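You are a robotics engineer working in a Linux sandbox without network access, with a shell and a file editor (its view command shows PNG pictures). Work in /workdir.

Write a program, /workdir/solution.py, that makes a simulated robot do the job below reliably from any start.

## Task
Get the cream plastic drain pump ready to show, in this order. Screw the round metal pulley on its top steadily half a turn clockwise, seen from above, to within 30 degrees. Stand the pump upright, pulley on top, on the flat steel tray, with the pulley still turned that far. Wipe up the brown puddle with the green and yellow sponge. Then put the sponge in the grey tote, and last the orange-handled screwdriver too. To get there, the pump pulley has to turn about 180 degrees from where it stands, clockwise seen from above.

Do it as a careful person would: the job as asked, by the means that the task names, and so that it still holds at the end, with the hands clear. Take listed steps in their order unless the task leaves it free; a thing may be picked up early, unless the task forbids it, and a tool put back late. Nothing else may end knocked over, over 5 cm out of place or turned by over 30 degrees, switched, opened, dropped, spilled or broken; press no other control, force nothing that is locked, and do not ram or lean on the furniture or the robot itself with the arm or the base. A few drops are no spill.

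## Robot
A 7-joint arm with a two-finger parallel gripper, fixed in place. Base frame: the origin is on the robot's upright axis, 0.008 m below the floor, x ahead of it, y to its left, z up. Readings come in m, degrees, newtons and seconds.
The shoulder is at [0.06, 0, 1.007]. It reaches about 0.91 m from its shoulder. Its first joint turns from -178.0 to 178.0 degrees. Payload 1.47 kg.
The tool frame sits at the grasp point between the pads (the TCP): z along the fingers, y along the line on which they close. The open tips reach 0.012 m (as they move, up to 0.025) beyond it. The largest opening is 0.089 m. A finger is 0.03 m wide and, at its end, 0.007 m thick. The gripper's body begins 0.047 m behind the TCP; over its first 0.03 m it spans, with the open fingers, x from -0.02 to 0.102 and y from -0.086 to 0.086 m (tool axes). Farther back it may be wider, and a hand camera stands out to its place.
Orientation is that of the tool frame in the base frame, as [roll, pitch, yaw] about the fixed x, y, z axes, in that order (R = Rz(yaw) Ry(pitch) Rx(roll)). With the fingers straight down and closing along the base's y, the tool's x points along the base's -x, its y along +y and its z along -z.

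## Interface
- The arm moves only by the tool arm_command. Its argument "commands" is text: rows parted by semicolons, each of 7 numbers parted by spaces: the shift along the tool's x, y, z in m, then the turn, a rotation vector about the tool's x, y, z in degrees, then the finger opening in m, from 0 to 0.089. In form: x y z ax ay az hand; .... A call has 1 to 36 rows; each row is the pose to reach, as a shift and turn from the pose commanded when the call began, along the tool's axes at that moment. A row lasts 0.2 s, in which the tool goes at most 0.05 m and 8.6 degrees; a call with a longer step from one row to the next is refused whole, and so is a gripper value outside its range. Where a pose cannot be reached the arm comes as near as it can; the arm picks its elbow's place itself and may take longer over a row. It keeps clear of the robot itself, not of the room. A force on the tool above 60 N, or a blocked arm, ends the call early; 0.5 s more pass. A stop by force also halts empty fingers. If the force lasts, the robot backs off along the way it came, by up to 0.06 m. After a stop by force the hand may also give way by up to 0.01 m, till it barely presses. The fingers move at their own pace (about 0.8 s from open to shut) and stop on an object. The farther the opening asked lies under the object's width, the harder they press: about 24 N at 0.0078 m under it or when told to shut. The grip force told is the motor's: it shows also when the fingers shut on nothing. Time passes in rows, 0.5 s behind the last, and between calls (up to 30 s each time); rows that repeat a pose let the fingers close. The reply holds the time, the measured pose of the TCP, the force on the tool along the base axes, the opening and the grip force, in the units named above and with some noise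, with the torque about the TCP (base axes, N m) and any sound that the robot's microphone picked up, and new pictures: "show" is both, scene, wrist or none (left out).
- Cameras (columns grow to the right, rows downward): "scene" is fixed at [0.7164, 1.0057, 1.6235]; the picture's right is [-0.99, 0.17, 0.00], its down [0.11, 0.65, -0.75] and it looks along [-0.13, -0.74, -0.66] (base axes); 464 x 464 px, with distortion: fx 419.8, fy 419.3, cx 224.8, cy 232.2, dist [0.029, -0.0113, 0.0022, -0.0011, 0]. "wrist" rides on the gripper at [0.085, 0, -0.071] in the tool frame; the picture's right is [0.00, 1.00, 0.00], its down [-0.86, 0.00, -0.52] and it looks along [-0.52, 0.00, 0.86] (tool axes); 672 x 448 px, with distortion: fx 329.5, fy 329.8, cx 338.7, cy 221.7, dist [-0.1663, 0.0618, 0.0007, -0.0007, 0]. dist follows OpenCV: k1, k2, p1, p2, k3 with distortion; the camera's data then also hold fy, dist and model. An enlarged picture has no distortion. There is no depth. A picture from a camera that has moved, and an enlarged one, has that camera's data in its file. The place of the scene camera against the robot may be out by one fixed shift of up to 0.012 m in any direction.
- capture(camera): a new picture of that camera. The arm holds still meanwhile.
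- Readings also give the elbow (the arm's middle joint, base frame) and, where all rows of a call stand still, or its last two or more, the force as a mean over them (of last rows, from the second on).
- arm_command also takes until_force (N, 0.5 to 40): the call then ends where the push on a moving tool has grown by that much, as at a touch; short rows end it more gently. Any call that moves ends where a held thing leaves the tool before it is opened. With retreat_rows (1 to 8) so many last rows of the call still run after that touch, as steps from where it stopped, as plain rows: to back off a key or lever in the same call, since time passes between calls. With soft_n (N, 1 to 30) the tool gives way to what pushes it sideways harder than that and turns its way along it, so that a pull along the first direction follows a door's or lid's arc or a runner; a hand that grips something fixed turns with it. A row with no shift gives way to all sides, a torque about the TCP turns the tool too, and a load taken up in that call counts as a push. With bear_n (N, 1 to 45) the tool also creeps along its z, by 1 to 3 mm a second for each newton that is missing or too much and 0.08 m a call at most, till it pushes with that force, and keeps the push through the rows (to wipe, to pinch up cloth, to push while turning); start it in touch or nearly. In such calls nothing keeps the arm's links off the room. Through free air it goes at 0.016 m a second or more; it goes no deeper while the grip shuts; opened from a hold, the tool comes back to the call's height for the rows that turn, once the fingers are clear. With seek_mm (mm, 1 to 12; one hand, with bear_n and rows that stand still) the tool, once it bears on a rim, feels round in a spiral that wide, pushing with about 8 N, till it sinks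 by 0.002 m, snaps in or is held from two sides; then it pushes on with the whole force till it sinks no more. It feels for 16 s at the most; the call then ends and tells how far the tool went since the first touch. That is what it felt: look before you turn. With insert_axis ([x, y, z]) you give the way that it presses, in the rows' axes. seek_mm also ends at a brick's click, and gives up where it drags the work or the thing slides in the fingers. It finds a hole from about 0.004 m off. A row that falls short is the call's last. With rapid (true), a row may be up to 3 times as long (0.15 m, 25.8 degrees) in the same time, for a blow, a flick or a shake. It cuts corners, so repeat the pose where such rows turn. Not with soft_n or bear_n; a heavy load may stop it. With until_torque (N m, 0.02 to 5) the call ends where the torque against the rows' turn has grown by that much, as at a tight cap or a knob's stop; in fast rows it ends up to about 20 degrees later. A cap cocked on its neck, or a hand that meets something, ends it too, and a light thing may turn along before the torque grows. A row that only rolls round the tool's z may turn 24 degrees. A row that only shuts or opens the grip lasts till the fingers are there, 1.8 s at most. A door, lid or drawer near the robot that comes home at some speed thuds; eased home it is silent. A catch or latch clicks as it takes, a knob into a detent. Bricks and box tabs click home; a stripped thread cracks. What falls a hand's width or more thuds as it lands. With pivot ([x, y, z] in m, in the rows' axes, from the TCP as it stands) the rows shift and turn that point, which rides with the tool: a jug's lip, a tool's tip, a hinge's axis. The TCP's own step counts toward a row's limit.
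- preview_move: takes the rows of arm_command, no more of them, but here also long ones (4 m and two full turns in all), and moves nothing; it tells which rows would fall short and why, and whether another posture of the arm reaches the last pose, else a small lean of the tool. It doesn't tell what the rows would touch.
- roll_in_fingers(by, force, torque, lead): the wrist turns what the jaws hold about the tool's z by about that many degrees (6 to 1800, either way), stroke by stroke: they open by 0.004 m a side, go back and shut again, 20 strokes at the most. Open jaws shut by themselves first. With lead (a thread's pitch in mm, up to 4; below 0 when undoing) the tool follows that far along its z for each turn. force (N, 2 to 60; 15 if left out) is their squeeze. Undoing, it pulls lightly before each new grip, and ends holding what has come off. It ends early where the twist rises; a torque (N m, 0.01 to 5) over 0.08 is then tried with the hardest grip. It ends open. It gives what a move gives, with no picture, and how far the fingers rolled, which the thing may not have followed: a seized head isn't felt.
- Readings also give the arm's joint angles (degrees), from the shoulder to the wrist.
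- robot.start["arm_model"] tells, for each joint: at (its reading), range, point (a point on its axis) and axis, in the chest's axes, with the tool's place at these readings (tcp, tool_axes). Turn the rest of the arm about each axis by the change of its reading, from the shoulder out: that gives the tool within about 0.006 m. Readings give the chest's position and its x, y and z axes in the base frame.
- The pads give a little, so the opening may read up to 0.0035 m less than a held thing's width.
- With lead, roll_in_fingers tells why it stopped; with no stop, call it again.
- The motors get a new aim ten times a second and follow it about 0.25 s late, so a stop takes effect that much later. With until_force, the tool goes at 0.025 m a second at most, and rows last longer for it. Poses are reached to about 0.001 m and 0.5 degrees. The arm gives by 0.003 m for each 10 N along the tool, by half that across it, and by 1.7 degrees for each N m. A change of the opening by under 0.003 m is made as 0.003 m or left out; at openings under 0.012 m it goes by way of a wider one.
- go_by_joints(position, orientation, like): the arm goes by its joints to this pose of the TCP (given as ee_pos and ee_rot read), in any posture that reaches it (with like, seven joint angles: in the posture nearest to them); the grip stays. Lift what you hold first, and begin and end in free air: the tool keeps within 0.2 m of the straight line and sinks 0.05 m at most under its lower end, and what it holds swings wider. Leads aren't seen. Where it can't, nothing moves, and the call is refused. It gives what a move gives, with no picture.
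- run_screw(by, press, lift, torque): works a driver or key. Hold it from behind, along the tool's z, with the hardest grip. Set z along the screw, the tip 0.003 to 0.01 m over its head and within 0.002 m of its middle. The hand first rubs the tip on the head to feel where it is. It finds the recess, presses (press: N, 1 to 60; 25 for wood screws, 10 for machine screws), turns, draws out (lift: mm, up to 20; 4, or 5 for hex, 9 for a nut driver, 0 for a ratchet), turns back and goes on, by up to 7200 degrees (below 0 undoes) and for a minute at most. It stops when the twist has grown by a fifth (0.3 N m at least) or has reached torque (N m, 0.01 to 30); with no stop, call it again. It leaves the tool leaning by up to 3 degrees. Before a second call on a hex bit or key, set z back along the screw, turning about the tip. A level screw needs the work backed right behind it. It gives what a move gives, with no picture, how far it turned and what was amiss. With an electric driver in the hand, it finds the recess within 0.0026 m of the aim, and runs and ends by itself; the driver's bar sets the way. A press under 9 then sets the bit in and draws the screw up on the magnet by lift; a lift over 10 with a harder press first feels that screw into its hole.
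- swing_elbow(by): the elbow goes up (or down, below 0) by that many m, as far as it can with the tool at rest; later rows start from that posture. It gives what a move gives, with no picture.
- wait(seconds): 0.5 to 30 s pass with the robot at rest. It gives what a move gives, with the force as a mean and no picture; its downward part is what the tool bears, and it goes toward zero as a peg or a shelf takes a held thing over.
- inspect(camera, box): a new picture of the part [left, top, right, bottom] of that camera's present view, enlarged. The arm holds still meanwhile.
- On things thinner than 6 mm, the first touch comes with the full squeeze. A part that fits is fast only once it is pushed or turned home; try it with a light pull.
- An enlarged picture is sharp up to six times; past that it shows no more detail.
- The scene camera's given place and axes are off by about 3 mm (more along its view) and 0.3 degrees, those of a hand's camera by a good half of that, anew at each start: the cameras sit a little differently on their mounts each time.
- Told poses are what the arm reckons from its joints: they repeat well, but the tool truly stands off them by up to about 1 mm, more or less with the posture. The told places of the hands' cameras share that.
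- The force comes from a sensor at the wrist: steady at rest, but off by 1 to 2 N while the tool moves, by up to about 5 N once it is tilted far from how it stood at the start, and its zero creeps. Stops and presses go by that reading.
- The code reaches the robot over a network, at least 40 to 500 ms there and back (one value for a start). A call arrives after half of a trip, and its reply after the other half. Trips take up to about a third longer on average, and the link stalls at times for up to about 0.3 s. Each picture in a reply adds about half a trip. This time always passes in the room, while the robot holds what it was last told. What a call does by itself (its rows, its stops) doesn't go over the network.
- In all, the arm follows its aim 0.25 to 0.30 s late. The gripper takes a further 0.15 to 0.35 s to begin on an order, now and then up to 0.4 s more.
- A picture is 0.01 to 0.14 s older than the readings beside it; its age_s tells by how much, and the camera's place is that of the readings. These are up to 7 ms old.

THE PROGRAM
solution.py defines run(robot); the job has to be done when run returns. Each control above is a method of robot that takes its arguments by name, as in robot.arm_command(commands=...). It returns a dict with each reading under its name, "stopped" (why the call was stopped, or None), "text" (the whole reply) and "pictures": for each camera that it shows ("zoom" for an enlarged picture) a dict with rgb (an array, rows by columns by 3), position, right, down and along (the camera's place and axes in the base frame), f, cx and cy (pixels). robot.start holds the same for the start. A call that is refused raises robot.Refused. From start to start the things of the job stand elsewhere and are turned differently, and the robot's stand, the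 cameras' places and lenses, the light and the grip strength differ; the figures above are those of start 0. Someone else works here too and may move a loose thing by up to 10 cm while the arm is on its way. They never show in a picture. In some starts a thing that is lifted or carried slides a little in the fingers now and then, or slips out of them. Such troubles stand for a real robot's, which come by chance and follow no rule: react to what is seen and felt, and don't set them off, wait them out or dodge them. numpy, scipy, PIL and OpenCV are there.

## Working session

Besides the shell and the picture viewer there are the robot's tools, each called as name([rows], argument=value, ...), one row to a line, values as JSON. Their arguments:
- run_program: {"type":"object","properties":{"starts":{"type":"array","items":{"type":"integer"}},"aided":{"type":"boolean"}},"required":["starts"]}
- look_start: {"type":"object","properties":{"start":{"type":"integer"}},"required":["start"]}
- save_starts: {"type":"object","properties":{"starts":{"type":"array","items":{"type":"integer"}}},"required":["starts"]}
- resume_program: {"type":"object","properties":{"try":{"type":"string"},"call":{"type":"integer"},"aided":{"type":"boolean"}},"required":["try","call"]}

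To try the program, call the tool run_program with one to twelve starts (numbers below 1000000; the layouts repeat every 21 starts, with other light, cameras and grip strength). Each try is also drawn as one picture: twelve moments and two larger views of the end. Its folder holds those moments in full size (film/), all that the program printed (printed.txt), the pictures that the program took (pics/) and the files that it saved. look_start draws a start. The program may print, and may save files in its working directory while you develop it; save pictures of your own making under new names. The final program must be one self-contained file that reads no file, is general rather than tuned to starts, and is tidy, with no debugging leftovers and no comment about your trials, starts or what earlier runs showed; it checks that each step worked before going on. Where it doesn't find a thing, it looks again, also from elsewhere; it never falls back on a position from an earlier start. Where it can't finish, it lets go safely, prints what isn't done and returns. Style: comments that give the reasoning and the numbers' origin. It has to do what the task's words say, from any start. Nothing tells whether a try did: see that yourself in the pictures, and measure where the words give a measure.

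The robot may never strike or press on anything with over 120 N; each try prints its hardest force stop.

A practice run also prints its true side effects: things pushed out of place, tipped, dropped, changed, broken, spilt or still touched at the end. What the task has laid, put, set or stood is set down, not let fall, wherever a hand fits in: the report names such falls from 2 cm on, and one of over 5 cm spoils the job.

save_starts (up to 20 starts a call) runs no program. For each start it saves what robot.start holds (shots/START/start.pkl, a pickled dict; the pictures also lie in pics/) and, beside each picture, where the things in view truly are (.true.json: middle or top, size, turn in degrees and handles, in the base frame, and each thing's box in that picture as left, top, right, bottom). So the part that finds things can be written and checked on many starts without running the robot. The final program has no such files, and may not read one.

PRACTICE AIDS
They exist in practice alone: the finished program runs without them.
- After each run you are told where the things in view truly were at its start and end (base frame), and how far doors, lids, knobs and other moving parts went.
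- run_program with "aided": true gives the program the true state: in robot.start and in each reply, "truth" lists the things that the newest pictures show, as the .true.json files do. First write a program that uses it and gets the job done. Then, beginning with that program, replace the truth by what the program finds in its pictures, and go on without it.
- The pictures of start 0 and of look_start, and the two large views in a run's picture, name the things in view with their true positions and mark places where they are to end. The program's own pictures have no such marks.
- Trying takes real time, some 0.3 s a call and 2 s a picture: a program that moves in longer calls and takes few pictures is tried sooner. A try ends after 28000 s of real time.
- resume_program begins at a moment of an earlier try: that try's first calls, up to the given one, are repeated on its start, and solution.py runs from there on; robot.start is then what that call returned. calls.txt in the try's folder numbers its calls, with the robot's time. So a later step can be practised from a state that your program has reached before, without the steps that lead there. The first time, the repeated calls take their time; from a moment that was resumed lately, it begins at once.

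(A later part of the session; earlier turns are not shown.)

```bash
cd /workdir && cat dev/p2_cam.py
```

```text
# ------------------------------------------------------------------ maps from pictures

# What the hand hides in the left half of the wrist picture, in pixels: the open finger, and a
# finger with something held. The right half is its mirror image.
FINGER_OUTLINE = np.array([[0, 448], [0, 425], [80, 378], [125, 362], [178, 266], [218, 264], [238, 318],
                           [222, 380], [200, 430], [339, 430], [339, 448]])
LADEN_OUTLINE = np.array([[30, 448], [165, 350], [215, 255], [240, 255], [240, 0], [339, 0], [339, 448]])


def prepared(picture, laden=False):
    """The picture with a mask of its clear part, and with colour cast and brightness evened out.

    Most of what is pale and not burnt out is bleached wood, which serves as a grey of level 200.
    """
    rgb = picture["rgb"].astype(np.float32)
    clear = np.ones(rgb.shape[:2], np.uint8)
    left = LADEN_OUTLINE if laden else FINGER_OUTLINE
    for side in (left, [677, 0] + left * [-1, 1]):
        cv2.fillPoly(clear, [side], 0)
    low, high = rgb.min(axis=2), rgb.max(axis=2)
    pale = (low > 0.6 * high) & (low > np.median(low)) & (high < 250)
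    if pale.sum() > 1000:
        rgb /= np.median(rgb[pale] / rgb[pale].mean(axis=1, keepdims=True), axis=0)
    return dict(picture, rgb=rgb * (200 / max(np.percentile(rgb.mean(axis=2), 85), 1)), clear=clear)


def project(picture, points):
    """Columns and rows of points, by OpenCV's lens model."""
    offset = points - picture["position"]
    depth = np.maximum(offset @ picture["along"], 1e-3)
    x, y = offset @ picture["right"] / depth, offset @ picture["down"] / depth
    k1, k2, p1, p2, k3 = picture.get("dist", np.zeros(5))
    r2 = x * x + y * y
    gain = 1 + r2 * (k1 + r2 * (k2 + r2 * k3))
    x, y = (x * gain + 2 * p1 * x * y + p2 * (r2 + 2 * x * x),
            y * gain + p1 * (r2 + 2 * y * y) + 2 * p2 * x * y)
    return picture["cx"] + picture["f"] * x, picture["cy"] + picture.get("fy", picture["f"]) * y


def grid(centre, half, cell):
    steps = np.arange(-round(half / cell), round(half / cell) + 1) * cell
    return np.stack(np.meshgrid(centre[0] + steps, centre[1] + steps), axis=-1)


def blurred(layer, cells):
    return cv2.GaussianBlur(layer, (0, 0), cells)


def from_above(picture, xy, z):
    """The colours of a level grid at height z, and which of its cells the picture shows."""
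    maps = [m.astype(np.float32) for m in project(picture, np.dstack([xy, np.full(xy.shape[:2], z)]))]
    # Smoothed to the size of a cell first, so that neither grain nor fine print makes false edges.
    pixels_per_cell = (xy[0, 1, 0] - xy[0, 0, 0]) * picture["f"] / (picture["position"][2] - z)
    smooth = blurred(picture["rgb"], max(0.6, 0.35 * pixels_per_cell))
    rgb = cv2.remap(smooth, *maps, cv2.INTER_LINEAR, borderMode=cv2.BORDER_REPLICATE)
    return rgb, cv2.remap(picture["clear"], *maps, cv2.INTER_NEAREST) > 0


def ramp(value, zero, one):
    return np.clip((value - zero) / (one - zero), 0, 1)


def edges(rgb):
    """Edges as complex numbers of twice their normal's angle, so that it is all one which side is darker.

    Their size levels off at 1 above a contrast of 9 %: a grey rim counts as much as a hard shadow.
    """
    log = np.log(rgb + 20)
    dx, dy = cv2.Sobel(log, -1, 1, 0, scale=0.25), cv2.Sobel(log, -1, 0, 1, scale=0.25)
    doubled = (dx * dx - dy * dy).mean(axis=2) + 2j * (dx * dy).mean(axis=2)
    return doubled / (np.abs(doubled) + 0.09 ** 2)


def along_normal(values, normal):
    """Of edges: +1 where they have that normal, -1 where they cross it. Other layers pass unchanged."""
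    if np.iscomplexobj(values):
        cos, sin = heading(2 * normal).astype(np.float32)
        return values.real * cos + values.imag * sin
    return values


def hues(rgb, low, high):
    """1 for a clear colour with a hue in that range. Wood and its shadows have a saturation under 0.2."""
    hue, saturation, value = cv2.split(cv2.cvtColor(rgb, cv2.COLOR_RGB2HSV))
    within = ramp((high - low) / 2 - np.abs(wrap(hue - (low + high) / 2)), -3, 3)
    return within * ramp(saturation, 0.2, 0.36) * ramp(value * saturation, 8, 16)


def dark_marks(rgb, cell):
    """1 where a dot or line some 7 mm across is a quarter darker than what lies round it."""
    grey = np.log(rgb.mean(axis=2) + 20)
    return ramp(blurred(grey, 0.007 / cell) - grey, 0.0, 0.25)


def orange(rgb, cell):
    """Orange, with white highlights of up to 8 mm on it filled in."""
    size = 2 * round(0.004 / cell) + 1
    return cv2.morphologyEx(hues(rgb, 0, 50), cv2.MORPH_CLOSE, np.ones((size, size), np.uint8))


# Hues on the colour wheel: red 0, yellow 60, green 120, blue 240. Levels go by the wood's 200.
LAYERS = dict(
    edge=lambda rgb, cell: edges(rgb),
    plain=lambda rgb, cell: 1 - np.abs(edges(rgb)),
    mark=dark_marks,
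    orange=orange,
    not_orange=lambda rgb, cell: 1 - orange(rgb, cell),
    bare=lambda rgb, cell: 1 - hues(rgb, 0, 175),
    green=lambda rgb, cell: hues(rgb, 105, 175),
    green_or_yellow=lambda rgb, cell: hues(rgb, 105, 175) + hues(rgb, 43, 70),
    blue=lambda rgb, cell: hues(rgb, 195, 235),
    brown=lambda rgb, cell: hues(rgb, -5, 46) * ramp(rgb.max(axis=2), 190, 150),
    # Liquid is a deep brown (saturation over 0.4), unlike the pale damp mark that a wipe leaves.
    wet=lambda rgb, cell: LAYERS["brown"](rgb, cell) * (rgb.min(axis=2) < 0.6 * rgb.max(axis=2)),
    black=lambda rgb, cell: ramp(rgb.max(axis=2), 170, 120) * (1 - hues(rgb, 0, 175)))


class Map:
    """A square of the level plane at height z. Its layers are means over the pictures that show a cell,
    so what lies in that plane stays sharp while glare and things at other heights fade."""

    def __init__(self, pictures, centre, half, z, cell):
        self.xy, self.cell = grid(centre, half, cell), cell
        self.views = [from_above(picture, self.xy, z) for picture in pictures]
        self.count = sum(seen.astype(np.float32) for _, seen in self.views)
        self.layers = {}

    def layer(self, name):
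        if name not in self.layers:
            total = sum(LAYERS[name](rgb, self.cell) * seen for rgb, seen in self.views)
            self.layers[name] = total / np.maximum(self.count, 1)
        return self.layers[name]

    def distance(self, xy):
        return np.linalg.norm(self.xy - xy, axis=2)

    def sample(self, name, points, normal=0.0):
        index = (points - self.xy[0, 0]) / self.cell
        values = ndimage.map_coordinates(self.layer(name), [index[..., 1], index[..., 0]], order=1)
        return along_normal(values, normal)

    def mean_over(self, name, points, normal=0.0):
        """For every cell, the layer's mean over these points laid round it."""
        index = np.round(points / self.cell).astype(int)
        reach = np.abs(index).max()
        kernel = np.zeros((2 * reach + 1,) * 2, np.float32)
        np.add.at(kernel, (index[:, 1] + reach, index[:, 0] + reach), 1 / len(points))
        return cv2.filter2D(along_normal(self.layer(name), normal), -1, kernel, borderType=cv2.BORDER_CONSTANT)

    def best(self, score, allowed):
        score = np.where(allowed, score, -1)
        index = np.unravel_index(score.argmax(), score.shape)
        return float(score[index]), self.xy[index]
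```

```bash
cd /workdir && cat dev/p3_find.py
```

```text
# ------------------------------------------------------------------ the things and how to find them

# The things' own measures. Heights count from what they stand on; halves are along and across.
PULLEY_RADIUS, PULLEY_TOP = 0.029, 0.136
FOOT_RADIUS, NOZZLE_RADIUS, HOUSING_TOP, BOLT_TOP = 0.064, 0.125, 0.095, 0.08
TRAY_HALF, TRAY_RIM, TRAY_FLOOR = np.array([0.14, 0.07]), 0.011, 0.002
TOTE_HALF, TOTE_RIM, TOTE_FLOOR = np.array([0.2, 0.15]), 0.12, 0.004
TOTE_LIP, TOTE_INSIDE = 0.0125, np.array([0.1825, 0.1325])
SPONGE_HALF, SPONGE_HEIGHT = np.array([0.047, 0.032]), 0.031
HANDLE_RADIUS, HANDLE_HALF, DRIVER_TIP = 0.016, 0.054, 0.15  # from the handle's middle


@dataclass
class Found:
    """Where a thing lies. Of the screwdriver: the handle's middle and the way to the tip."""
    xy: np.ndarray
    yaw: float
    score: float = 1.0
    points: np.ndarray = None  # of a coloured patch: its square millimetres
    half: np.ndarray = None  # and half its length and width


def patch(x0, x1, y0, y1, step=0.002):
    xs, ys = (np.linspace(a, b, int(abs(b - a) / step) + 1) for a, b in ((x0, x1), (y0, y1)))
    return np.stack(np.meshgrid(xs, ys), axis=-1).reshape(-1, 2)


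def ring(inner, outer):
    points = patch(-outer, outer, -outer, outer, outer / 12.5)
    distance = np.linalg.norm(points, axis=1)
    return points[(distance >= inner) & (distance <= outer)]


def frame(x0, x1, y):
    return np.vstack([patch(x0, x1, -y, -y), patch(x0, x1, y, y), patch(x0, x0, -y, y), patch(x1, x1, -y, y)])


def box_pattern(half, insets):
    """Edges along four sides, short of the rounded corners, round a plain floor."""
    x, y = half
    end = np.vstack([patch(x - inset, x - inset, 0.015 - y, y - 0.015) for inset in insets])
    side = np.vstack([patch(0.015 - x, x - 0.015, y - inset, y - inset) for inset in insets])
    return [[("edge", end, 0)], [("edge", -end, 0)], [("edge", side, 90)], [("edge", -side, 90)],
            [("plain", patch(0.025 - x, x - 0.025, 0.025 - y, y - 0.025, 0.01), 0)]]


# A pattern is a list of features that all have to be there. A feature is the mean over its parts,
# and a part is a layer, points in the thing's own frame and, for edges, their normal.
TRAY_PATTERN = box_pattern(TRAY_HALF, [0.0, 0.002])
# The plain top of the tote's lip keeps its inner edge from being taken for the outer one.
LIP_MIDDLE = TOTE_HALF - TOTE_LIP / 2
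TOTE_PATTERN = box_pattern(TOTE_HALF, [0.0, TOTE_LIP]) + [[("plain", frame(-LIP_MIDDLE[0], *LIP_MIDDLE), 0)]]
# The pulley mirrors the blue sky and has a dark bore. Its arcs are pooled, as a bolt may blur one.
PULLEY_ARCS = [("edge", PULLEY_RADIUS * heading(a + np.arange(-20, 21, 5)).T, a) for a in range(0, 360, 45)]
PULLEY_PATTERN = [PULLEY_ARCS[0::2], PULLEY_ARCS[1::2],
                  [("blue", ring(0.009, 0.024), 0)], [("mark", ring(0, 0.004), 0)]]
# The screwdriver: an orange end, a black sleeve, an orange collar and a thin shaft.
DRIVER_PATTERN = [[("orange", patch(-0.051, -0.039, -0.012, 0.012), 0)],
                  [("not_orange", frame(-0.059, -0.033, 0.02), 0)],
                  [("black", patch(-0.034, 0.022, -0.011, 0.011), 0)],
                  [("orange", patch(0.028, 0.047, -0.01, 0.01), 0)],
                  [("not_orange", frame(0.022, 0.054, 0.016), 0)],
                  [("edge", patch(0.056, 0.13, -0.003, 0.003, 0.006), 90), ("mark", patch(0.056, 0.14, 0, 0), 0)]]


@dataclass
class Looks:
    height: float  # of the face that is looked for
    least: float  # the score that it has to reach
    pattern: list = None
    yaws: range = range(1)
    colour: str = None  # for a patch of colour, in place of a pattern
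    sizes: tuple = ((0, 0), (1, 1))  # its least and greatest half length and width


# A place that lacks one feature scores 0.42 at the most (see rating). Things known by faint edges
# alone never come near 1, and are asked for less. The sponge's sizes allow for its lying on edge.
THINGS = dict(pulley=Looks(PULLEY_TOP, 0.45, PULLEY_PATTERN),
              tray=Looks(TRAY_RIM - 0.002, 0.42, TRAY_PATTERN, range(0, 180, 3)),
              tote=Looks(TOTE_RIM, 0.35, TOTE_PATTERN, range(0, 180, 2)),
              screwdriver=Looks(HANDLE_RADIUS, 0.5, DRIVER_PATTERN, range(0, 360, 5)),
              sponge=Looks(SPONGE_HEIGHT - 0.002, 0.45, colour="green_or_yellow",
                           sizes=((0.035, 0.012), (0.062, 0.042))),
              puddle=Looks(0.0, 0.6, colour="brown"))


def rating(features):
    """Half the features' mean and half the weakest of them: 1 for a perfect fit."""
    return (features.mean(axis=0) + features.min(axis=0)) / 2


def feature_maps(chart, pattern, yaw):
    return np.array([np.mean([chart.mean_over(name, turned(points, yaw), normal + yaw)
                              for name, points, normal in feature], axis=0) for feature in pattern])


def features_at(chart, pattern, xy, yaw):
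    return np.array([np.mean([chart.sample(name, turned(points, yaw) + xy, normal + yaw).mean()
                              for name, points, normal in feature]) for feature in pattern])


def polished(chart, pattern, xy, yaw):
    """The best fit next to a pose, as its mean, place and yaw. The search runs in mm and degrees."""
    seed = np.array([*1000 * xy, yaw])
    fit = optimize.minimize(lambda pose: -features_at(chart, pattern, pose[:2] / 1000, pose[2]).mean(), seed,
                            method="Nelder-Mead",
                            options=dict(initial_simplex=seed + 2 * np.eye(4, 3), xatol=0.1, fatol=3e-4))
    return -fit.fun, fit.x[:2] / 1000, float(fit.x[2])


def match(pictures, looks, z, near, within):
    """The best place for a pattern: searched on a 4 mm map, refined on a 2 mm map."""
    pattern = looks.pattern
    size = max(np.linalg.norm(points, axis=1).max() for feature in pattern for _, points, _ in feature)
    coarse = Map(pictures, near, within + size, z, 0.004)
    allowed = coarse.distance(near) <= within
    _, xy, yaw = max(((*coarse.best(rating(feature_maps(coarse, pattern, yaw)), allowed), yaw) for yaw in looks.yaws),
                     key=lambda fit: fit[0])
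    # The coarse map may take a neighbouring edge for the right one, or one end for the other.
    fine, fits = Map(pictures, xy, size + 0.02, z, 0.002), []
    for way in (yaw, (yaw + 180) % 360):
        if way in looks.yaws:
            way = polished(fine, pattern, xy, way)[2]
            _, place = fine.best(feature_maps(fine, pattern, way).mean(axis=0), fine.distance(xy) < 0.02)
            fits.append(polished(fine, pattern, place, way))
    _, xy, yaw = max(fits, key=lambda fit: fit[0])
    GROUPS[:] = [*features_at(coarse, pattern, xy, yaw), abs(fits[0][0] - fits[-1][0])]  #DBG
    return Found(xy, yaw, float(rating(features_at(coarse, pattern, xy, yaw))))


def colour_patch(pictures, looks, z, near, within):
    """The best patch of a colour: a core of 28 mm radius with mostly bare table round it, unlike a lawn."""
    coarse = Map(pictures, near, within + 0.09, z, 0.004)
    scores = (coarse.mean_over(looks.colour, ring(0, 0.028))
              * ramp(coarse.mean_over("bare", ring(0.065, 0.09)), 0.1, 0.7))
    allowed = coarse.distance(near) <= within
    for _ in range(4):
        score, xy = coarse.best(scores, allowed)
        allowed &= coarse.distance(xy) > 0.06
        fine = Map(pictures, xy, 0.12, z, 0.001)
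        mask = ndimage.binary_opening(fine.layer(looks.colour) > 0.5, iterations=2)
        # With the sponge's green face up, the yellow is its sides, which would widen the outline.
        green = ndimage.binary_opening(fine.layer("green") > 0.5, iterations=2) & mask
        core = fine.distance(xy) < 0.03
        labels, _ = ndimage.label(green if green[core].sum() > 0.7 * mask[core].sum() else mask)
        if labels[core].any():
            points = fine.xy[labels == 1 + np.bincount(labels[core])[1:].argmax()]
            centre, size, yaw = cv2.minAreaRect((1000 * points).astype(np.float32))
            half = np.array([max(size), min(size)]) / 2000
            if np.all((looks.sizes[0] < half) & (half < looks.sizes[1])):
                return Found(np.array(centre) / 1000, yaw + 90 * (size[1] > size[0]), score, points, half)
    return Found(near, 0.0, 0.0)


def find(name, pictures, floor, near, within, demand=1.0):
    """The thing within that distance of a place, or None. Demand scales the score asked for."""
    looks = THINGS[name]
    found = (match if looks.pattern else colour_patch)(pictures, looks, floor + looks.height, near, within)
    log_found(name, found, found.score >= demand * looks.least)  #DBG
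    return found if found.score >= demand * looks.least else None


def has_moved(name, picture, known, floor):
    """Whether a place up to 0.1 m away fits the thing better than the known one, give or take 15 mm.

    No score is asked for, since from next to the fingers only part of a thing may be in view.
    """
    looks = THINGS[name]
    pattern = looks.pattern or [[(looks.colour, turned(known.points - known.xy, -known.yaw), 0)]]
    chart = Map([picture], known.xy, 0.1 + DRIVER_TIP, floor + looks.height, 0.003)
    _, xy = chart.best(feature_maps(chart, pattern, known.yaw).mean(axis=0), chart.distance(known.xy) <= 0.1)
    print('   MOVED?', name, np.round(1000 * (xy - known.xy)), round(_, 2))  #DBG
    return np.linalg.norm(xy - known.xy) > 0.015


def table_height(pictures):
    """The height at which the wood's grain in neighbouring pictures of a sweep falls together."""
    def agreement(z, cell):
        total = 0.0
        for pair in zip(pictures, pictures[1:]):
            middle = (pair[0]["position"] + pair[1]["position"]) / 2
            xy = grid(polar(bearing(middle), 0.75, z), 0.25, cell)  # where both look, within reach
            both = 1.0
            for picture in pair:
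                rgb, seen = from_above(picture, xy, z)
                grey = np.log(rgb.mean(axis=2) + 20)
                detail = blurred(grey, 0.8) - blurred(grey, 3)
                both = both * seen * detail / np.sqrt(blurred(detail ** 2, 4) + 1e-4)
            total += both.mean()
        return total

    # A table is about 0.76 m high; 0.1 m either way leaves out the benches and the ground.
    rough = max(np.arange(0.66, 0.86, 0.008), key=lambda z: agreement(z, 0.005))
    return max(rough + np.arange(-0.007, 0.0075, 0.001), key=lambda z: agreement(z, 0.003))


def bolt_marks(picture, pulley, floor):
    """The housing's bolts by radius and degree: small spots, bluer than the cream plastic round them."""
    chart = Map([picture], pulley, 0.08, floor + BOLT_TOP, 0.001)
    rgb, seen = chart.views[0]
    blueness = np.log((rgb[..., 2] + 10) / (rgb[..., 0] + 10))
    # The heads are 10 mm across and stand about 48 mm from the axis.
    spots = cv2.morphologyEx(blueness, cv2.MORPH_TOPHAT, cv2.getStructuringElement(cv2.MORPH_ELLIPSE, (15, 15)))
    chart.layers["bolt"] = blurred(ramp(spots, 0.15, 0.35), 1.5) * seen
    radii = np.arange(0.039, 0.058, 0.001)
    return chart.sample("bolt", pulley + radii[:, None, None] * heading(np.arange(360)).T)


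def housing_turn(before, after, turns):
    """Which of these turns (anticlockwise) lays the earlier bolt marks on the later; 0 if none does."""
    overlap = np.array([(np.roll(before, turn, axis=1) * after).sum() for turn in turns])
    overlap /= np.linalg.norm(before) * np.linalg.norm(after) + 1e-6
    print('   bolts', turns[overlap.argmax()], overlap.max())  #DBG
    return float(turns[overlap.argmax()]) if overlap.max() > 0.45 else 0.0
```

```bash
cd /workdir && cat dev/p4_plan.py; cat dev/dbg.py; cat dev/d.py; cat dev/ev2.py; cat dev/runs.py
```

```text
# ---------------------------------------------------------------- grips and room
PAD_WIDTH, PAD_THICK = 0.03, 0.007


def tip_reach(opening):
    return np.sqrt(0.055 ** 2 - ((opening - 0.018) / 2) ** 2) - 0.03


def wire(*corners):
    corners = np.array(corners, float)
    return np.vstack([np.linspace(a, b, int(np.linalg.norm(b - a) / 0.015) + 2) for a, b in zip(corners, corners[1:])])


def hand_points(opening):
    tip, pad = tip_reach(opening), opening / 2 + PAD_THICK
    knuckle = np.interp(opening, [0, 0.03, 0.05, OPEN], [0.054, 0.066, 0.074, 0.086])
    side = [wire((x, pad, tip), (x, pad, tip - 0.04)) for x in (-PAD_WIDTH / 2, PAD_WIDTH / 2)]
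    side.append(wire((0, pad + 0.007, tip - 0.008), (0, pad + 0.007, tip - 0.045), (0, knuckle, tip - 0.075)))
    side += [wire((0.025 * x, 0.052, -0.047), (0.035 * x, 0.048, -0.15), (0.03 * x, 0.035, -0.26)) for x in (-1, 1)]
    side.append(wire((-0.056, 0.02, -0.083), (-0.056, 0.02, -0.12), (-0.04, 0, -0.15), (-0.04, 0, -0.26)))
    side.append(wire((0.077, 0.014, -0.08), (0.097, 0.014, -0.067), (0.109, 0.014, -0.085)))
    side = np.vstack(side)
    return np.vstack([side, side * [1, -1, 1]])


@dataclass
class Block:
    xy: np.ndarray
    yaw: float
    half: np.ndarray
    top: float
    rounding: float = 0.0
    hollow: bool = False

    def gap(self, points):
        over = np.abs(turned(points[..., :2] - self.xy, -self.yaw)) - self.half
        flat = np.linalg.norm(np.maximum(over, 0), axis=-1) + np.minimum(over.max(axis=-1), 0) - self.rounding
        flat, above = -flat if self.hollow else flat, points[..., 2] - self.top
        return np.hypot(np.maximum(flat, 0), np.maximum(above, 0)) + np.minimum(np.maximum(flat, above), 0)


def clearance(points, blocks):
    return np.min([block.gap(points).min(axis=-1) for block in blocks], axis=0)


def inside(xy, box, half):
    return bool(np.all(np.abs(turned(xy - box.xy, -box.yaw)) <= half))


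@dataclass
class Grip:
    lean: float
    depth: float
    width: float
    height: float
    opening: float
    bank: float = 0.0
    load: np.ndarray = None

    def pose(self, xy, floor, yaw):
        cos, sin = heading(max(self.lean, 0.1))
        depth = max(self.depth, 0.002)
        front = min(depth * cos / sin, (PAD_WIDTH - depth * sin) / cos)
        ahead = (front - depth * sin / cos) / 2
        seat = (np.array([-PAD_WIDTH / 2, 0, tip_reach(self.width)])
                + ahead * np.array([cos, 0, sin]) + self.depth * np.array([sin, 0, -cos]))
        axes = hand(yaw, self.lean, self.bank)
        return at(xy, floor + self.height) - axes @ seat, axes

    def hand_cloud(self, xy, floor, yaw):
        position, axes = self.pose(xy, floor, yaw)
        return position + hand_points(self.opening) @ axes.T

    def cloud(self, xy, floor, yaw):
        return np.vstack([self.hand_cloud(xy, floor, yaw), at(xy, floor) + self.load @ spin(yaw).T])

    def lowest(self):
        position, axes = self.pose(ORIGIN, 0.0, 0.0)
        return min(position[2] + (hand_points(opening) @ axes[2]).min() for opening in (self.opening, self.width))


ORIGIN = np.zeros(2)


def outline(back, front, half_width):
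    return wire((back, -half_width, 0), (front, -half_width, 0), (front, half_width, 0),
                (back, half_width, 0), (back, -half_width, 0))


@dataclass
class Place:
    grip: Grip
    xy: np.ndarray
    floor: float
    yaw: float
    gap: float = 0.0

    def pose(self):
        return self.grip.pose(self.xy, self.floor, self.yaw)

    def cloud(self):
        return self.grip.cloud(self.xy, self.floor, self.yaw)


HARD_STRETCH = FULL_STRETCH - 0.005
AMPLE = 0.03


def tote_places(grip, tote, table, others=()):
    blocks = [Block(tote.xy, tote.yaw, TOTE_INSIDE, table + TOTE_RIM, hollow=True), *others]
    spots = tote.xy + turned(patch(-0.15, 0.15, -0.1, 0.1, 0.0075), tote.yaw)
    shifts = np.column_stack([spots, np.zeros(len(spots))])
    grip, floor = replace(grip, bank=0.0), table + TOTE_FLOOR
    places = []
    for yaw in bearing(tote.xy) + np.arange(-70, 71, 10):
        position, axes = grip.pose(ORIGIN, floor, yaw)
        near = shifts[stretch(position + shifts, axes) <= HARD_STRETCH]
        if len(near):
            gaps = clearance(grip.cloud(ORIGIN, floor, yaw) + near[:, None], blocks)
            places += [Place(grip, shift[:2], floor, yaw, gap) for shift, gap in zip(near, gaps) if gap > 0.002]
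    return places


def sponge_grip(lean, bank=0.0, width=2 * SPONGE_HALF[1], height=SPONGE_HEIGHT):
    return Grip(lean, 0.011, 0.7 * width, height - 0.011, width + 0.018, bank, outline(-SPONGE_HALF[0], *SPONGE_HALF))


def sponge_pick(sponge, floor, blocks):
    on_edge = sponge.half[1] < 0.024
    width, height = (SPONGE_HEIGHT, 2 * SPONGE_HALF[1]) if on_edge else (2 * SPONGE_HALF[1], SPONGE_HEIGHT)
    options = []
    for yaw, lean, bank in product((sponge.yaw, sponge.yaw + 180), range(0, 51, 5), (0, -6, 6, -12, 12)):
        pick = Place(sponge_grip(lean, bank, width, height), sponge.xy, floor, yaw)
        aside = abs(wrap(yaw - bearing(sponge.xy)))
        if aside <= 135 and stretch(*pick.pose()) <= HARD_STRETCH:
            gap = clearance(pick.grip.hand_cloud(pick.xy, floor, yaw), blocks)
            cost = abs(lean - 32) + 5 * abs(bank) + aside / 30 + 4000 * max(0.0, 0.006 - gap)
            options.append((cost, pick))
    return cheapest(options)


def cheapest(options):
    return min(options, key=lambda option: option[0])[1] if options else None


HANDLE_HOLDS = [(0.0, 0.032), (-0.02, 0.032)]
OTHER_HOLDS = [(-0.035, 0.032), (0.037, 0.025), (0.075, 0.007)]


@lru_cache(maxsize=None)
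def driver_grip(along, thickness, sense, lean, bank):
    load = np.vstack([outline(-0.055, 0.05, HANDLE_RADIUS), wire((0.05, 0, 0.012), (0.15, 0, 0.012))])
    opening = thickness + np.interp(abs(bank), [0, 20], [0.026, 0.015])
    grip = Grip(lean, 0.0, thickness, HANDLE_RADIUS, opening, bank, (load - [along, 0, 0]) * [sense, 1, 1])
    return replace(grip, depth=(grip.lowest() - 0.0015) / np.cos(np.radians(bank)))


def driver_picks(driver, floor, blocks, holds, banks, least_depth, limit=HARD_STRETCH):
    for (along, thickness), sense, lean, bank in product(holds, (1, -1), range(0, 56, 5), banks):
        grip = driver_grip(along, thickness, sense, lean, bank)
        pick = Place(grip, driver.xy + along * heading(driver.yaw), floor, driver.yaw + 90 * (1 - sense))
        if (grip.depth >= least_depth and abs(wrap(pick.yaw - bearing(pick.xy))) <= 135
                and stretch(*pick.pose()) <= limit):
            pick.gap = clearance(grip.hand_cloud(pick.xy, floor, pick.yaw), blocks)
            if pick.gap > 0.003:
                yield pick, along, sense


def wipe_lanes(points, grip, table, blocks):
    centre = points.mean(axis=0)
    cover = SPONGE_HALF - 0.007
    options = []
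    for aside in range(-90, 91, 15):
        yaw = bearing(centre) + aside
        local = turned(points - centre, -yaw)
        low, high = local.min(axis=0), local.max(axis=0)
        spread = max(0.0, (high[0] - low[0]) / 2 - cover[0] + 0.006)
        count = 1 if spread == 0 else int(2 * spread / cover[0]) + 2
        position, axes = grip.pose(ORIGIN, table, yaw)
        cloud = replace(grip, opening=grip.width + 0.004).cloud(ORIGIN, table, yaw)
        swing = max(0.025, (high[1] - low[1]) / 2 - 0.005)
        ys = (low[1] + high[1]) / 2 + np.linspace(-swing, swing, 21)
        lanes, covered = [], np.zeros(len(local), bool)
        for x in (low[0] + high[0]) / 2 + np.linspace(-spread, spread, count):
            shifts = np.array([at(centre + turned([x, y], yaw), 0.0) for y in ys])
            free = ((clearance(cloud + shifts[:, None], blocks) > 0.007)
                    & (stretch(position + shifts, axes) <= HARD_STRETCH))
            labels, runs = ndimage.label(free)
            if runs:
                run = np.flatnonzero(labels == 1 + np.bincount(labels)[1:].argmax())
                lanes.append(shifts[run[[0, -1]], :2])
                covered |= ((np.abs(local[:, 0] - x) <= cover[0]) & (local[:, 1] >= ys[run[0]] - cover[1])
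                            & (local[:, 1] <= ys[run[-1]] + cover[1]))
        if lanes:
            length = np.mean([np.linalg.norm(lane[1] - lane[0]) for lane in lanes]) / (2 * swing)
            options.append((abs(aside) / 900 - covered.mean() - 0.1 * length, (yaw, lanes)))
    return cheapest(options)


# ---- development logging
import pickle, builtins, traceback
SHOTS=[]; TRUTH={}
_LOG=open('log.txt','w')
def print(*a):
    builtins.print(*a,file=_LOG,flush=True)
    if not str(a[0]).startswith(('   ','Done')): builtins.print(*a)
def tr(r):
    T={}
    for t in r.get('truth') or []: T.setdefault(t['name'],{}).update(t)
    return T
def log_shot(job,r):
    T=tr(r); TRUTH.update(T); a=job.arm
    SHOTS.append(dict(pic=r['pictures']['wrist'],tag=[f.name for f in traceback.extract_stack() if f.filename.endswith('solution.py')][1:-2],p=a.measured[0],R=a.measured[1],w=a.width,truth=T,table=job.table,holding=job.holding,where={n:(f.xy,f.yaw) for n,f in job.where.items()},found=[]))
def log_found(name,f,ok):
    t=TRUTH.get(dict(pulley='pump pulley',tray='steel tray inside',tote='sale box',screwdriver='cross screwdriver',sponge='sponge').get(name),{})
    SHOTS[-1]['found'].append((name,f and (f.xy,f.yaw,f.score)))
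    print(('   FOUND #%d' if ok else '   MISSED #%d')%(len(SHOTS)-1),name,f and (np.round(f.xy,4).tolist(),round(f.yaw),round(f.score,2),'' if f.half is None else np.round(f.half,3).tolist()),'true',t.get('handles',t.get('top',t.get('centre'))),t.get('yaw'))
def log_truth(n,k,r=None): return (tr(r) if r else TRUTH).get(n,{}).get(k)
_run=run
def run(robot):
    try: _run(robot)
    finally: pickle.dump(SHOTS,open('shots.pkl','wb'))
import sys,pickle,glob,time; sys.path.insert(0,'/workdir/dev')
from mont import mont
for f in sorted(glob.glob('/workdir/dev/p[0-9]*.py')): exec(compile(open(f).read(),f,'exec'))
log_found=lambda *a:None
np.set_printoptions(precision=3,suppress=True,linewidth=200)
def data(s):
    S=pickle.load(open(f'/workdir/data/{s}.pkl','rb')); T={}
    for x in S:
        x['pic']=prepared(x['pic'])
        for k,v in x['truth'].items(): T.setdefault(k,{}).update(v)
    return S,T,T['drain pump']['foot_top_z'][0]
ALL=sorted(int(f.split('/')[-1][:-4]) for f in glob.glob('/workdir/data/*.pkl'))
u8=lambda x:np.clip(x,0,255).astype("u1")
import os; os.environ['OMP_NUM_THREADS']=os.environ['OPENBLAS_NUM_THREADS']='1'
exec(open('/workdir/dev/runs.py').read())
cv2.setNumThreads(1)
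from multiprocessing import Pool
EXC=[None]
def best(self,score,centre,within):
    ok=np.linalg.norm(self.xy-centre,axis=2)<=within
    if EXC[0] is not None: ok&=np.linalg.norm(self.xy-EXC[0],axis=2)>0.07
    score=np.where(ok,score,-1); i=np.unravel_index(score.argmax(),score.shape); return float(score[i]),self.xy[i]
Map.best=best
n=sys.argv[1]
def one(r):
    S=load(r); out=[]
    for k,x in enumerate(S):
        if not any(a==n for a,_ in x['found']): continue
        kind='survey' if 'survey' in x['tag'] else 'laden' if x['holding'] else 'view' if 'view' in x['tag'] else 'over' if x['w']>.085 else 'grip'
        cnt=7 if kind=='survey' else 2 if n in('tray','tote') or (x['p'][2]-x['tab']>.4) else 1
        if kind=='laden' and n!='tote': continue
        P=[prepared(y['pic'],y['holding'] is not None) for y in S[k-cnt+1:k+1]]
        if n=='puddle': c,y=dict(x['found'])[n][0],0
        else: c,y,z=true(x['T'],n)
        near,w=(SHOULDER[:2],1.05) if kind=='survey' else (c+np.random.RandomState(k).uniform(-.01,.01,2),.13)
        EXC[0]=None; f=find(n,P,x['tab'],near,w,-9); G=np.round(GROUPS,2); EXC[0]=c; g=find(n,P,x['tab'],near,w,-9)
        e=turned(f.xy-c,-(y if n in('screwdriver','tray') else bearing(c)))*1000
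        out.append((kind,r[-11:],k,f.score,g.score,e[0],e[1],0 if n in('pulley','puddle') else wrap(f.yaw-y,360 if n=='screwdriver' else 180),G,g.xy))
    return out
if __name__=='__main__':
    if len(sys.argv)>2: RUNS=sorted(glob.glob('/workdir/runs/'+sys.argv[2]))
    with Pool(os.cpu_count()) as p: R=sum(p.map(one,RUNS,1),[])
    for kind in ('survey','view','over','grip','laden'):
        Q=[q for q in R if q[0]==kind]
        if not Q: continue
        A=np.array([q[3:8] for q in Q]); print(n,kind,len(Q),'true',np.percentile(A[:,0],[0,10,50]).round(2),'false',np.percentile(A[:,1],[50,90,100]).round(2),'err med',np.median(A[:,2:],0).round(1),'min',A[:,2:].min(0).round(1),'max',A[:,2:].max(0).round(1))
        for q in sorted(Q,key=lambda q:q[3]-q[4])[:2]: print('     ',q[1],q[2],np.round(q[3:8],2),q[8],q[9])
exec(open('/workdir/dev/d.py').read())
NAME=dict(pulley='pump pulley',tray='steel tray inside',tote='sale box',screwdriver='cross screwdriver',sponge='sponge')
def load(r):
    S=pickle.load(open(r+'/shots.pkl','rb')); T={}
    tab=[x['table'] for x in S][-1]
    for x in S:
        for k,v in x['truth'].items(): T[k]=dict(T.get(k,{}),**v)
        x['T']=dict(T); x['tab']=tab
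    return S
def true(T,n):
    t=T[NAME[n]]
    c=np.array(t.get('top',t.get('centre')))
    if n=='pulley': return np.array(t['handles'][0][:2]),0,t['handles'][0][2]+.01
    if n=='screwdriver': h=np.array(t['handles'][0]); return h[:2]+.006*heading(t['yaw']),t['yaw'],h[2]+.002
    if n=='sponge': k=np.array(t['corners']); return c[:2],angle_of(k[2]-k[1]) if np.linalg.norm((k[2]-k[1])[:2])>.075 else angle_of(k[1]-k[0]),c[2]+.014
    return c[:2],t['yaw']+90*(n=='tray'),c[2]
RUNS=sorted(glob.glob('/workdir/runs/01[01]_*'))
```

```bash
cd /workdir && cat dev/p5_job.py
```

```text
# ---------------------------------------------------------------- the job
TRAVEL = 0.2
TOUCH = 3.5


class Unfinished(Exception):
    pass


class Job:
    def __init__(self, robot):
        self.robot = robot
        self.arm = Arm(robot)
        self.table = None
        self.where = {}
        self.holding = None
        self.pick = None
        self.bare_spot = None
        self.turn = 0.0
        self.marks = None

    # ---- getting about and looking

    def rise(self):
        arm = self.arm
        if arm.position[2] < self.table + TRAVEL - 0.005:
            return arm.line(drawn_in(at(arm.position, self.table + TRAVEL), arm.axes), step=0.025)
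        return None

    def travel(self, position, axes, step=0.04):
        arm = self.arm
        stopped = self.rise() or arm.arc(position, axes, step)
        if arm.cramped():
            turn = bearing(arm.position)
            roomy = polar(turn, min(radius(arm.position), 0.65), self.table + 0.35), hand(turn, 30)
            arm.line(roomy[0], step=0.025)
            arm.unfold(*roomy)
            stopped = arm.arc(position, axes, step)
        return stopped

    def picture(self):
        reply = self.robot.capture(camera="wrist")
        log_shot(self, reply)  #DBG
        return prepared(reply["pictures"]["wrist"], laden=self.holding is not None)

    def view(self, xy, height, aside=0.0, bank=0.0):
        turn = bearing(xy) + np.degrees(aside / radius(xy))
        for lean in range(35, 56):
            axes = hand(turn, lean, bank)
            position = polar(turn, radius(xy) - height / 4 - (lean - 35) * 0.005, self.table + height)
            if stretch(position, axes) <= EASY_STRETCH - 0.01:
                break
        self.arm.opening = self.arm.opening if self.holding else OPEN
        self.travel(position, axes)
        return self.picture()

    def views_past_load(self, xy, height):
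        return [self.view(xy, height, bank=bank) for bank in (20, -20) if self.holds()]

    def survey(self, names):
        for turns, distance in ((range(-90, 91, 30), 0.47), (range(135, -136, -30), 0.56)):
            pictures = []
            for turn in turns:
                self.arm.arc(polar(turn, distance, SHOULDER[2] + 0.25), hand(turn, 42))
                pictures.append(self.picture())
            if self.table is None:
                self.table = table_height(pictures)
            found = {name: find(name, pictures, self.table, SHOULDER[:2], 1.05) for name in names}
            self.where.update({name: thing for name, thing in found.items() if thing})
            names = [name for name in names if not found[name]]
            if not names:
                return
        raise Unfinished("I cannot find the " + " or the ".join(names))

    def locate(self, name, demand=1.0):
        height = dict(pulley=0.25, tray=0.25, tote=0.45).get(name, TRAVEL)
        sides = dict(tray=(-0.07, 0.07), tote=(-0.07, 0.07)).get(name, (0.0,))
        for attempt in range(4):
            near = self.where[name].xy
            found = find(name, [self.view(near, height, aside) for aside in sides], self.table, near, 0.13, demand)
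            if found:
                self.where[name] = found
                if np.linalg.norm(found.xy - near) < 0.03:
                    return found
                continue
            pictures = [self.view(near, 0.42, aside) for aside in (-0.15, 0.15)]
            found = find(name, pictures, self.table, near, 0.3)
            if found and attempt < 2:
                self.where[name] = found
            else:
                self.survey([name])
        raise Unfinished(f"I cannot make out the {name} from close by")

    def blocks(self, *names):
        table, blocks = self.table, []
        for name in names:
            thing = self.where[name]
            if name == "pulley":
                blocks += [Block(thing.xy, 0, ORIGIN, table + 0.095, 0.125),
                           Block(thing.xy, 0, ORIGIN, table + PULLEY_TOP + TRAY_FLOOR, 0.045)]
            elif name == "screwdriver":
                blocks += [Block(thing.xy, thing.yaw, np.array([0.038, 0.0]), table + 0.032, 0.017),
                           Block(thing.xy + 0.1 * heading(thing.yaw), thing.yaw, np.array([0.05, 0.004]), table + 0.02)]
            else:
                half, top = dict(tray=(TRAY_HALF, TRAY_RIM), tote=(TOTE_HALF, TOTE_RIM),
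                                 sponge=(SPONGE_HALF, SPONGE_HEIGHT + TOTE_FLOOR))[name]
                blocks.append(Block(thing.xy, thing.yaw, half, table + top))
        return blocks

    # ---- taking and leaving things

    def still_there(self, name, floor):
        known = self.where[name]
        found = find(name, [self.picture()], floor, known.xy, 0.03, 0.7)
        return (found is not None and np.linalg.norm(found.xy - known.xy) < 0.02
                and (name == "pulley" or abs(wrap(found.yaw - known.yaw, 180)) < 10))

    def approach(self, pick, name):
        arm = self.arm
        position, axes = pick.pose()
        over = drawn_in(position + 0.045 * (UP - axes[:, 2]), axes)
        self.pick, arm.opening = pick, OPEN
        if (self.travel(at(over, max(over[2], self.table + TRAVEL)), axes) or arm.line(over, axes)
                or not self.still_there(name, pick.floor)):
            return False
        arm.opening = pick.grip.opening
        if arm.line(position, step=0.005, until_force=TOUCH + 1):
            if np.linalg.norm(arm.position - position) > 0.006:
                return False
            arm.line(arm.position + 0.002 * UP)
        self.still_there(name, pick.floor)  #DBG
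        return True

    def grasp(self, grip, name):
        arm = self.arm
        arm.fingers(grip.width if name == "sponge" else 0.0)
        if arm.grips() and abs(arm.width - grip.width) < 0.007:
            self.holding = name
            return True
        self.release(grip.opening)
        return False

    def holds(self):
        if self.holding and not self.arm.grips():
            print(f"The {self.holding} has slipped out of the fingers.")
            self.where[self.holding] = replace(self.where[self.holding], xy=self.arm.position[:2])
            self.holding = None
        return self.holding is not None

    def release(self, opening):
        arm = self.arm
        arm.fingers(opening)
        self.holding = None
        arm.line(drawn_in(arm.position + 0.025 * (UP - arm.axes[:, 2]), arm.axes, HARD_STRETCH), step=0.012)

    # ---- the steps

    def get_bearings(self):
        arm = self.arm
        turn = bearing(arm.position)
        arm.unfold(polar(turn, 0.47, SHOULDER[2] + 0.25), hand(turn, 42))
        self.survey(list(THINGS))
        for _ in range(3):
            tray = self.locate("tray")
            arm.opening = 0.02
            floor = at(tray.xy, self.table + TRAY_FLOOR + tip_reach(arm.opening))
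            axes = hand(bearing(floor))
            floor = drawn_in(floor, axes)
            self.travel(at(floor, self.table + TRAVEL), axes)
            arm.line(floor + 0.025 * UP, step=0.03)
            touched = arm.line(floor - 0.015 * UP, step=0.003, until_force=TOUCH)
            error = arm.measured[0][2] - floor[2]
            print('   touch', error, self.table + error)  #DBG
            self.rise()
            if touched and abs(error) < 0.012:
                self.table += error
                return
        raise Unfinished("the tray is not where the camera puts it")

    def pulley_grip(self, lean):
        return Grip(lean, np.interp(lean, [35, 45], [0.02, 0.014]), 2 * PULLEY_RADIUS, PULLEY_TOP - 0.008, 0.08)

    def pump_floor(self):
        return self.table + TRAY_FLOOR * inside(self.where["pulley"].xy, self.where["tray"], TRAY_HALF)

    def read_body(self):
        self.locate("pulley")
        picture = self.view(self.where["pulley"].xy, 0.25)
        marks = bolt_marks(picture, self.where["pulley"].xy, self.pump_floor())
        crept = 0.0 if self.marks is None else body_turn(self.marks, marks)
        self.turn += crept or 0.0
        self.marks = marks
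        print('   TURN', self.turn, log_truth('pump pulley', 'now'), log_truth('drain pump', 'yaw'))  #DBG

    def stroke_plan(self, xy, degrees):
        least = int(np.ceil(abs(degrees) / 60))
        for count, lean in product(range(least, 3 * least + 1), range(45, 66, 5)):
            ends = bearing(xy) + np.array([0.5, -0.5]) * degrees / count
            grip = self.pulley_grip(lean)
            if all(stretch(*grip.pose(xy, self.pump_floor(), yaw)) <= EASY_STRETCH for yaw in ends):
                return grip, count, ends
        raise Unfinished("the pulley is out of reach")

    def turn_pulley(self, near_enough=10):
        arm = self.arm
        for _ in range(7):
            self.read_body()
            rest = 180 - self.turn
            if abs(rest) < near_enough:
                return
            xy, floor = self.where["pulley"].xy, self.pump_floor()
            grip, count, (begin, end) = self.stroke_plan(xy, rest)

            def sweep(a, b, step, press=0.0):
                return [grip.pose(xy, floor - press, yaw) for yaw in np.linspace(a, b, int(abs(b - a) / step) + 2)]

            if not self.approach(Place(grip, xy, floor, begin), "pulley"):
                continue
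            for stroke in range(count):
                if (stroke and arm.follow(sweep(end, begin, 6))) or not self.grasp(grip, "pulley"):
                    break
                stopped = arm.follow(sweep(begin, end, 3, press=0.0007))
                self.turn += wrap(begin - angle_of(arm.measured[1][:, 0]))
                arm.fingers(grip.opening)
                print('   TURN', self.turn, log_truth('pump pulley', 'now', arm.reply), log_truth('drain pump', 'yaw', arm.reply))  #DBG
                if stopped:
                    break
            self.release(grip.opening)
        raise Unfinished(f"the pulley has turned by about {self.turn:.0f} degrees only")

    def pump_on_tray(self):
        return inside(self.where["pulley"].xy, self.where["tray"], np.array([0.05, 0.009]))

    def stand_pump(self):
        arm = self.arm
        for _ in range(7):
            covered = np.linalg.norm(self.where["pulley"].xy - self.where["tray"].xy) < 0.15
            tray, pulley = self.locate("tray", 0.7 if covered else 1.0), self.locate("pulley")
            if self.pump_on_tray():
                return self.turn_pulley(near_enough=20)
            yaw = (bearing(pulley.xy) + bearing(tray.xy)) / 2
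            for grip in map(self.pulley_grip, range(20, 66, 5)):
                if all(stretch(*grip.pose(xy, self.table, yaw)) <= EASY_STRETCH - 0.005 for xy in (pulley.xy, tray.xy)):
                    break
            print('   CARRY', grip.lean)  #DBG
            if not self.approach(Place(grip, pulley.xy, self.pump_floor(), yaw), "pulley"):
                continue
            empty = arm.weigh()
            if not self.grasp(grip, "pulley"):
                continue
            goal = grip.pose(tray.xy, self.table + TRAY_FLOOR, yaw)[0]
            over = goal + 0.024 * UP
            stopped = arm.line(at(arm.position, over[2]), step=0.008) or arm.line(over, step=0.015)
            arm.weigh()
            if not self.holds():
                self.release(OPEN)
                continue
            arm.line(at(arm.position if stopped else goal, goal[2] - 0.01), step=0.003, until_force=TOUCH - 0.5)
            for _ in range(12):
                if not self.holds() or arm.weigh() > empty - 1.5:
                    break
                arm.line(arm.position - 0.001 * UP)
            self.where["pulley"] = replace(pulley, xy=tray.xy + (arm.position - goal)[:2])
            self.release(grip.opening)
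        raise Unfinished("the pump does not stand in the middle of the tray")

    def take_sponge(self):
        for _ in range(6):
            if self.holds():
                return
            sponge = self.locate("sponge")
            floor = self.table + TRAY_FLOOR * inside(sponge.xy, self.where["tray"], TRAY_HALF)
            pick = sponge_pick(sponge, floor, self.blocks("pulley", "tray", "tote", "screwdriver"))
            if not pick:
                raise Unfinished("the sponge is out of reach")
            print('   PICK', pick.grip.lean, pick.grip.bank, wrap(pick.yaw - bearing(pick.xy)))  #DBG
            if self.approach(pick, "sponge") and self.grasp(pick.grip, "sponge"):
                self.arm.line(drawn_in(self.arm.position + 0.05 * UP, self.arm.axes), step=0.015)
        raise Unfinished("I cannot get hold of the sponge")

    def wipe_once(self, points):
        arm, grip = self.arm, replace(self.pick.grip, bank=0.0)
        plan = wipe_lanes(points, grip, self.table, self.blocks("pulley", "tray", "tote", "screwdriver"))
        if not plan:
            raise Unfinished("the sponge cannot get at the puddle")
        yaw, lanes = plan
        print('   WIPE', wrap(yaw - bearing(lanes[0][0])), np.round(lanes, 3).tolist())  #DBG
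        path = [xy for k, lane in enumerate(lanes) for xy in lane[::(-1) ** k]]
        path += path[-2::-1]
        down, axes = grip.pose(path[0], self.table, yaw)
        if self.travel(at(down, self.table + TRAVEL), axes, 0.03) or arm.line(down + 0.025 * UP, step=0.025):
            return
        arm.line(down - 0.005 * UP, step=0.003, until_force=TOUCH)
        if not self.holds():
            return
        level = max(arm.position[2] - 0.003, down[2] - 0.005)
        for xy in path:
            if arm.line(at(grip.pose(xy, self.table, yaw)[0], level), step=0.012):
                return

    def wipe_puddle(self):
        self.locate("tote")
        puddle = self.locate("puddle")
        self.locate("screwdriver")
        self.bare_spot = (puddle.xy + self.where["sponge"].xy) / 2
        points = puddle.points
        for _ in range(7):
            self.take_sponge()
            self.wipe_once(points)
            if not self.holds():
                self.release(OPEN)
                continue
            pictures = self.views_past_load(puddle.xy, TRAVEL)
            if not self.holds():
                continue
            points = stain_left(pictures, puddle, self.table)
            print('   LEFT', len(points), len(puddle.points))  #DBG
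            if len(points) < 0.005 * len(puddle.points):
                return
        raise Unfinished("some of the puddle is left")

    def in_tote(self, name):
        return inside(self.where[name].xy, self.where["tote"], TOTE_INSIDE)

    def set_down(self, place, name):
        arm = self.arm
        position, axes = place.pose()
        stopped = (self.travel(at(position, self.table + TRAVEL), axes, 0.03)
                   or arm.line(position + 0.004 * UP, step=0.005, until_force=TOUCH + 1))
        if not self.holds():
            return
        if not stopped:
            arm.line(position - 0.004 * UP, step=0.002, until_force=TOUCH - 0.5)
        if arm.position[2] - position[2] < 0.025:
            self.release(place.grip.opening)
            self.where[name] = replace(self.where[name], xy=place.xy)
        self.rise()

    def check_tote(self):
        known = self.where["tote"]
        pictures = self.views_past_load(known.xy, 0.45)
        found = self.holds() and find("tote", pictures, self.table, known.xy, 0.13, 0.8)
        if found and (np.linalg.norm(found.xy - known.xy) > 0.015 or abs(wrap(found.yaw - known.yaw, 180)) > 3):
            self.where["tote"] = found

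    def stow_sponge(self):
        for _ in range(6):
            if not self.holds():
                self.locate("tote")
                self.locate("sponge")
                if self.in_tote("sponge"):
                    return
                self.take_sponge()
            self.check_tote()
            if not self.holds():
                continue
            tote = self.where["tote"]
            places = tote_places(self.pick.grip, tote, self.table)
            if not places:
                raise Unfinished("the tote is out of reach")
            later = tote_places(driver_grip(0.0, 0.032, 1, 30, 0), tote, self.table)
            place = sponge_place(places, later, self.table)
            print('   PLACE', place.xy, wrap(place.yaw - bearing(place.xy)), place.gap)  #DBG
            self.set_down(place, "sponge")
        raise Unfinished("the sponge is not in the tote")

    def stow_driver(self):
        for _ in range(8):
            driver = self.locate("screwdriver")
            if self.in_tote("screwdriver"):
                return
            tote, blocks = self.where["tote"], self.blocks("pulley", "tray", "tote")

            @lru_cache(maxsize=None)
            def place_for(along, sense, lean):
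                places = tote_places(driver_grip(along, 0.032, sense, lean, 0), tote, self.table, self.blocks("sponge"))
                return cheapest([(abs(wrap(p.yaw - bearing(p.xy))) / 2e4 - p.gap, p) for p in places])

            def carry_plan(lying, limit=HARD_STRETCH):
                options = []
                for pick, along, sense in driver_picks(lying, self.table, blocks, HANDLE_HOLDS, range(-15, 16, 5), 0.008, limit):
                    place = place_for(along, sense, pick.grip.lean)
                    if place and place.gap > 0.005:
                        cost = (pick.grip.lean / 1e4 - along / 4 - 2 * pick.grip.depth
                                - min(place.gap, AMPLE) - min(pick.gap, 0.01))
                        options.append((cost, (pick, replace(place, grip=replace(pick.grip, bank=0.0)))))
                return cheapest(options)

            plan = carry_plan(driver)
            if plan:
                pick, place = plan
                print('   PICK', pick.grip.lean, pick.grip.bank, pick.grip.depth, wrap(pick.yaw - bearing(pick.xy)), 'PLACE', place.xy, wrap(place.yaw - bearing(place.xy)), place.gap)  #DBG
                if self.approach(pick, "screwdriver") and self.grasp(pick.grip, "screwdriver"):
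                    self.set_down(place, "screwdriver")
            else:
                self.draw_driver(driver, blocks, lambda lying: carry_plan(lying, HARD_STRETCH - 0.02))
        raise Unfinished("the screwdriver is not in the tote")

    def draw_driver(self, driver, blocks, will_do):
        arm = self.arm
        options = [(abs(along) / 50 + pick.grip.lean / 1e5 - min(pick.grip.depth, 0.012), (pick, along))
                   for pick, along, _ in driver_picks(driver, self.table, blocks, HANDLE_HOLDS + OTHER_HOLDS,
                                                      range(-55, 56, 5), -0.006)]
        if not options:
            raise Unfinished("the screwdriver is out of reach")
        pick, along = cheapest(options)
        grip, way = pick.grip, self.bare_spot - driver.xy
        moves = sorted(product(np.linspace(0, 1, 9), range(-120, 121, 15)),
                       key=lambda move: move[0] * np.linalg.norm(way) + abs(move[1]) / 600)
        for share, turn in moves:
            steps = np.linspace(0, 1, int(max(share * np.linalg.norm(way) / 0.012, abs(turn) / 4)) + 2)
            path = [Place(grip, driver.xy + k * share * way + along * heading(driver.yaw + k * turn),
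                          self.table + 0.005, pick.yaw + k * turn) for k in steps]
            lying = Found(driver.xy + share * way, driver.yaw + turn, 1.0)
            if (all(stretch(*p.pose()) <= HARD_STRETCH and abs(wrap(p.yaw - bearing(p.xy))) <= 150 for p in path)
                    and all(clearance(p.cloud(), blocks) > 0.005 for p in path[2:]) and will_do(lying)):
                break
        else:
            raise Unfinished("I find no way to take the screwdriver to the tote")
        print('   DRAW', along, grip.lean, grip.bank, grip.depth, wrap(pick.yaw - bearing(pick.xy)), share * np.linalg.norm(way), turn)  #DBG
        if self.approach(pick, "screwdriver") and self.grasp(grip, "screwdriver"):
            arm.follow([p.pose() for p in path])
            if self.holds():
                arm.line(arm.position - 0.005 * UP, step=0.002, until_force=TOUCH)
                self.where["screwdriver"] = lying
            self.release(grip.opening)

    def let_go(self):
        arm = self.arm
        if self.holds():
            self.set_down(self.pick, self.holding)
        if self.table is not None:
            self.rise()


def sponge_place(places, later, table):
    def sample(items):
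        items = sorted(items, key=lambda p: -p.gap)
        items = [p for p in items if p.gap >= min(AMPLE, 0.4 * items[0].gap)]
        return items[::len(items) // 250 + 1]

    if not later:
        return max(places, key=lambda p: p.gap)
    later = sample(later)
    clouds, gaps = np.array([p.cloud() for p in later]), np.array([p.gap for p in later])
    options = []
    for place in sample(places):
        block = Block(place.xy, place.yaw, SPONGE_HALF, table + TOTE_FLOOR + SPONGE_HEIGHT)
        room = np.minimum(gaps, clearance(clouds, [block]) + 0.005).max()
        options.append((abs(wrap(place.yaw - bearing(place.xy))) / 2e4 - min(place.gap, room), place))
    return cheapest(options)


def run(robot):
    job = Job(robot)
    steps = [("find the things", job.get_bearings), ("turn the pulley", job.turn_pulley),
             ("stand the pump on the tray", job.stand_pump), ("wipe up the puddle", job.wipe_puddle),
             ("put the sponge in the tote", job.stow_sponge), ("put the screwdriver in the tote", job.stow_driver)]
    for index, (name, step) in enumerate(steps):
        try:
            step()
        except (Unfinished, robot.Refused) as reason:
            print(f"Stopped: {reason}. Not done: " + "; ".join(name for name, _ in steps[index:]) + ".")
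            job.let_go()
            return
        print(f"Done: {name}.")
```

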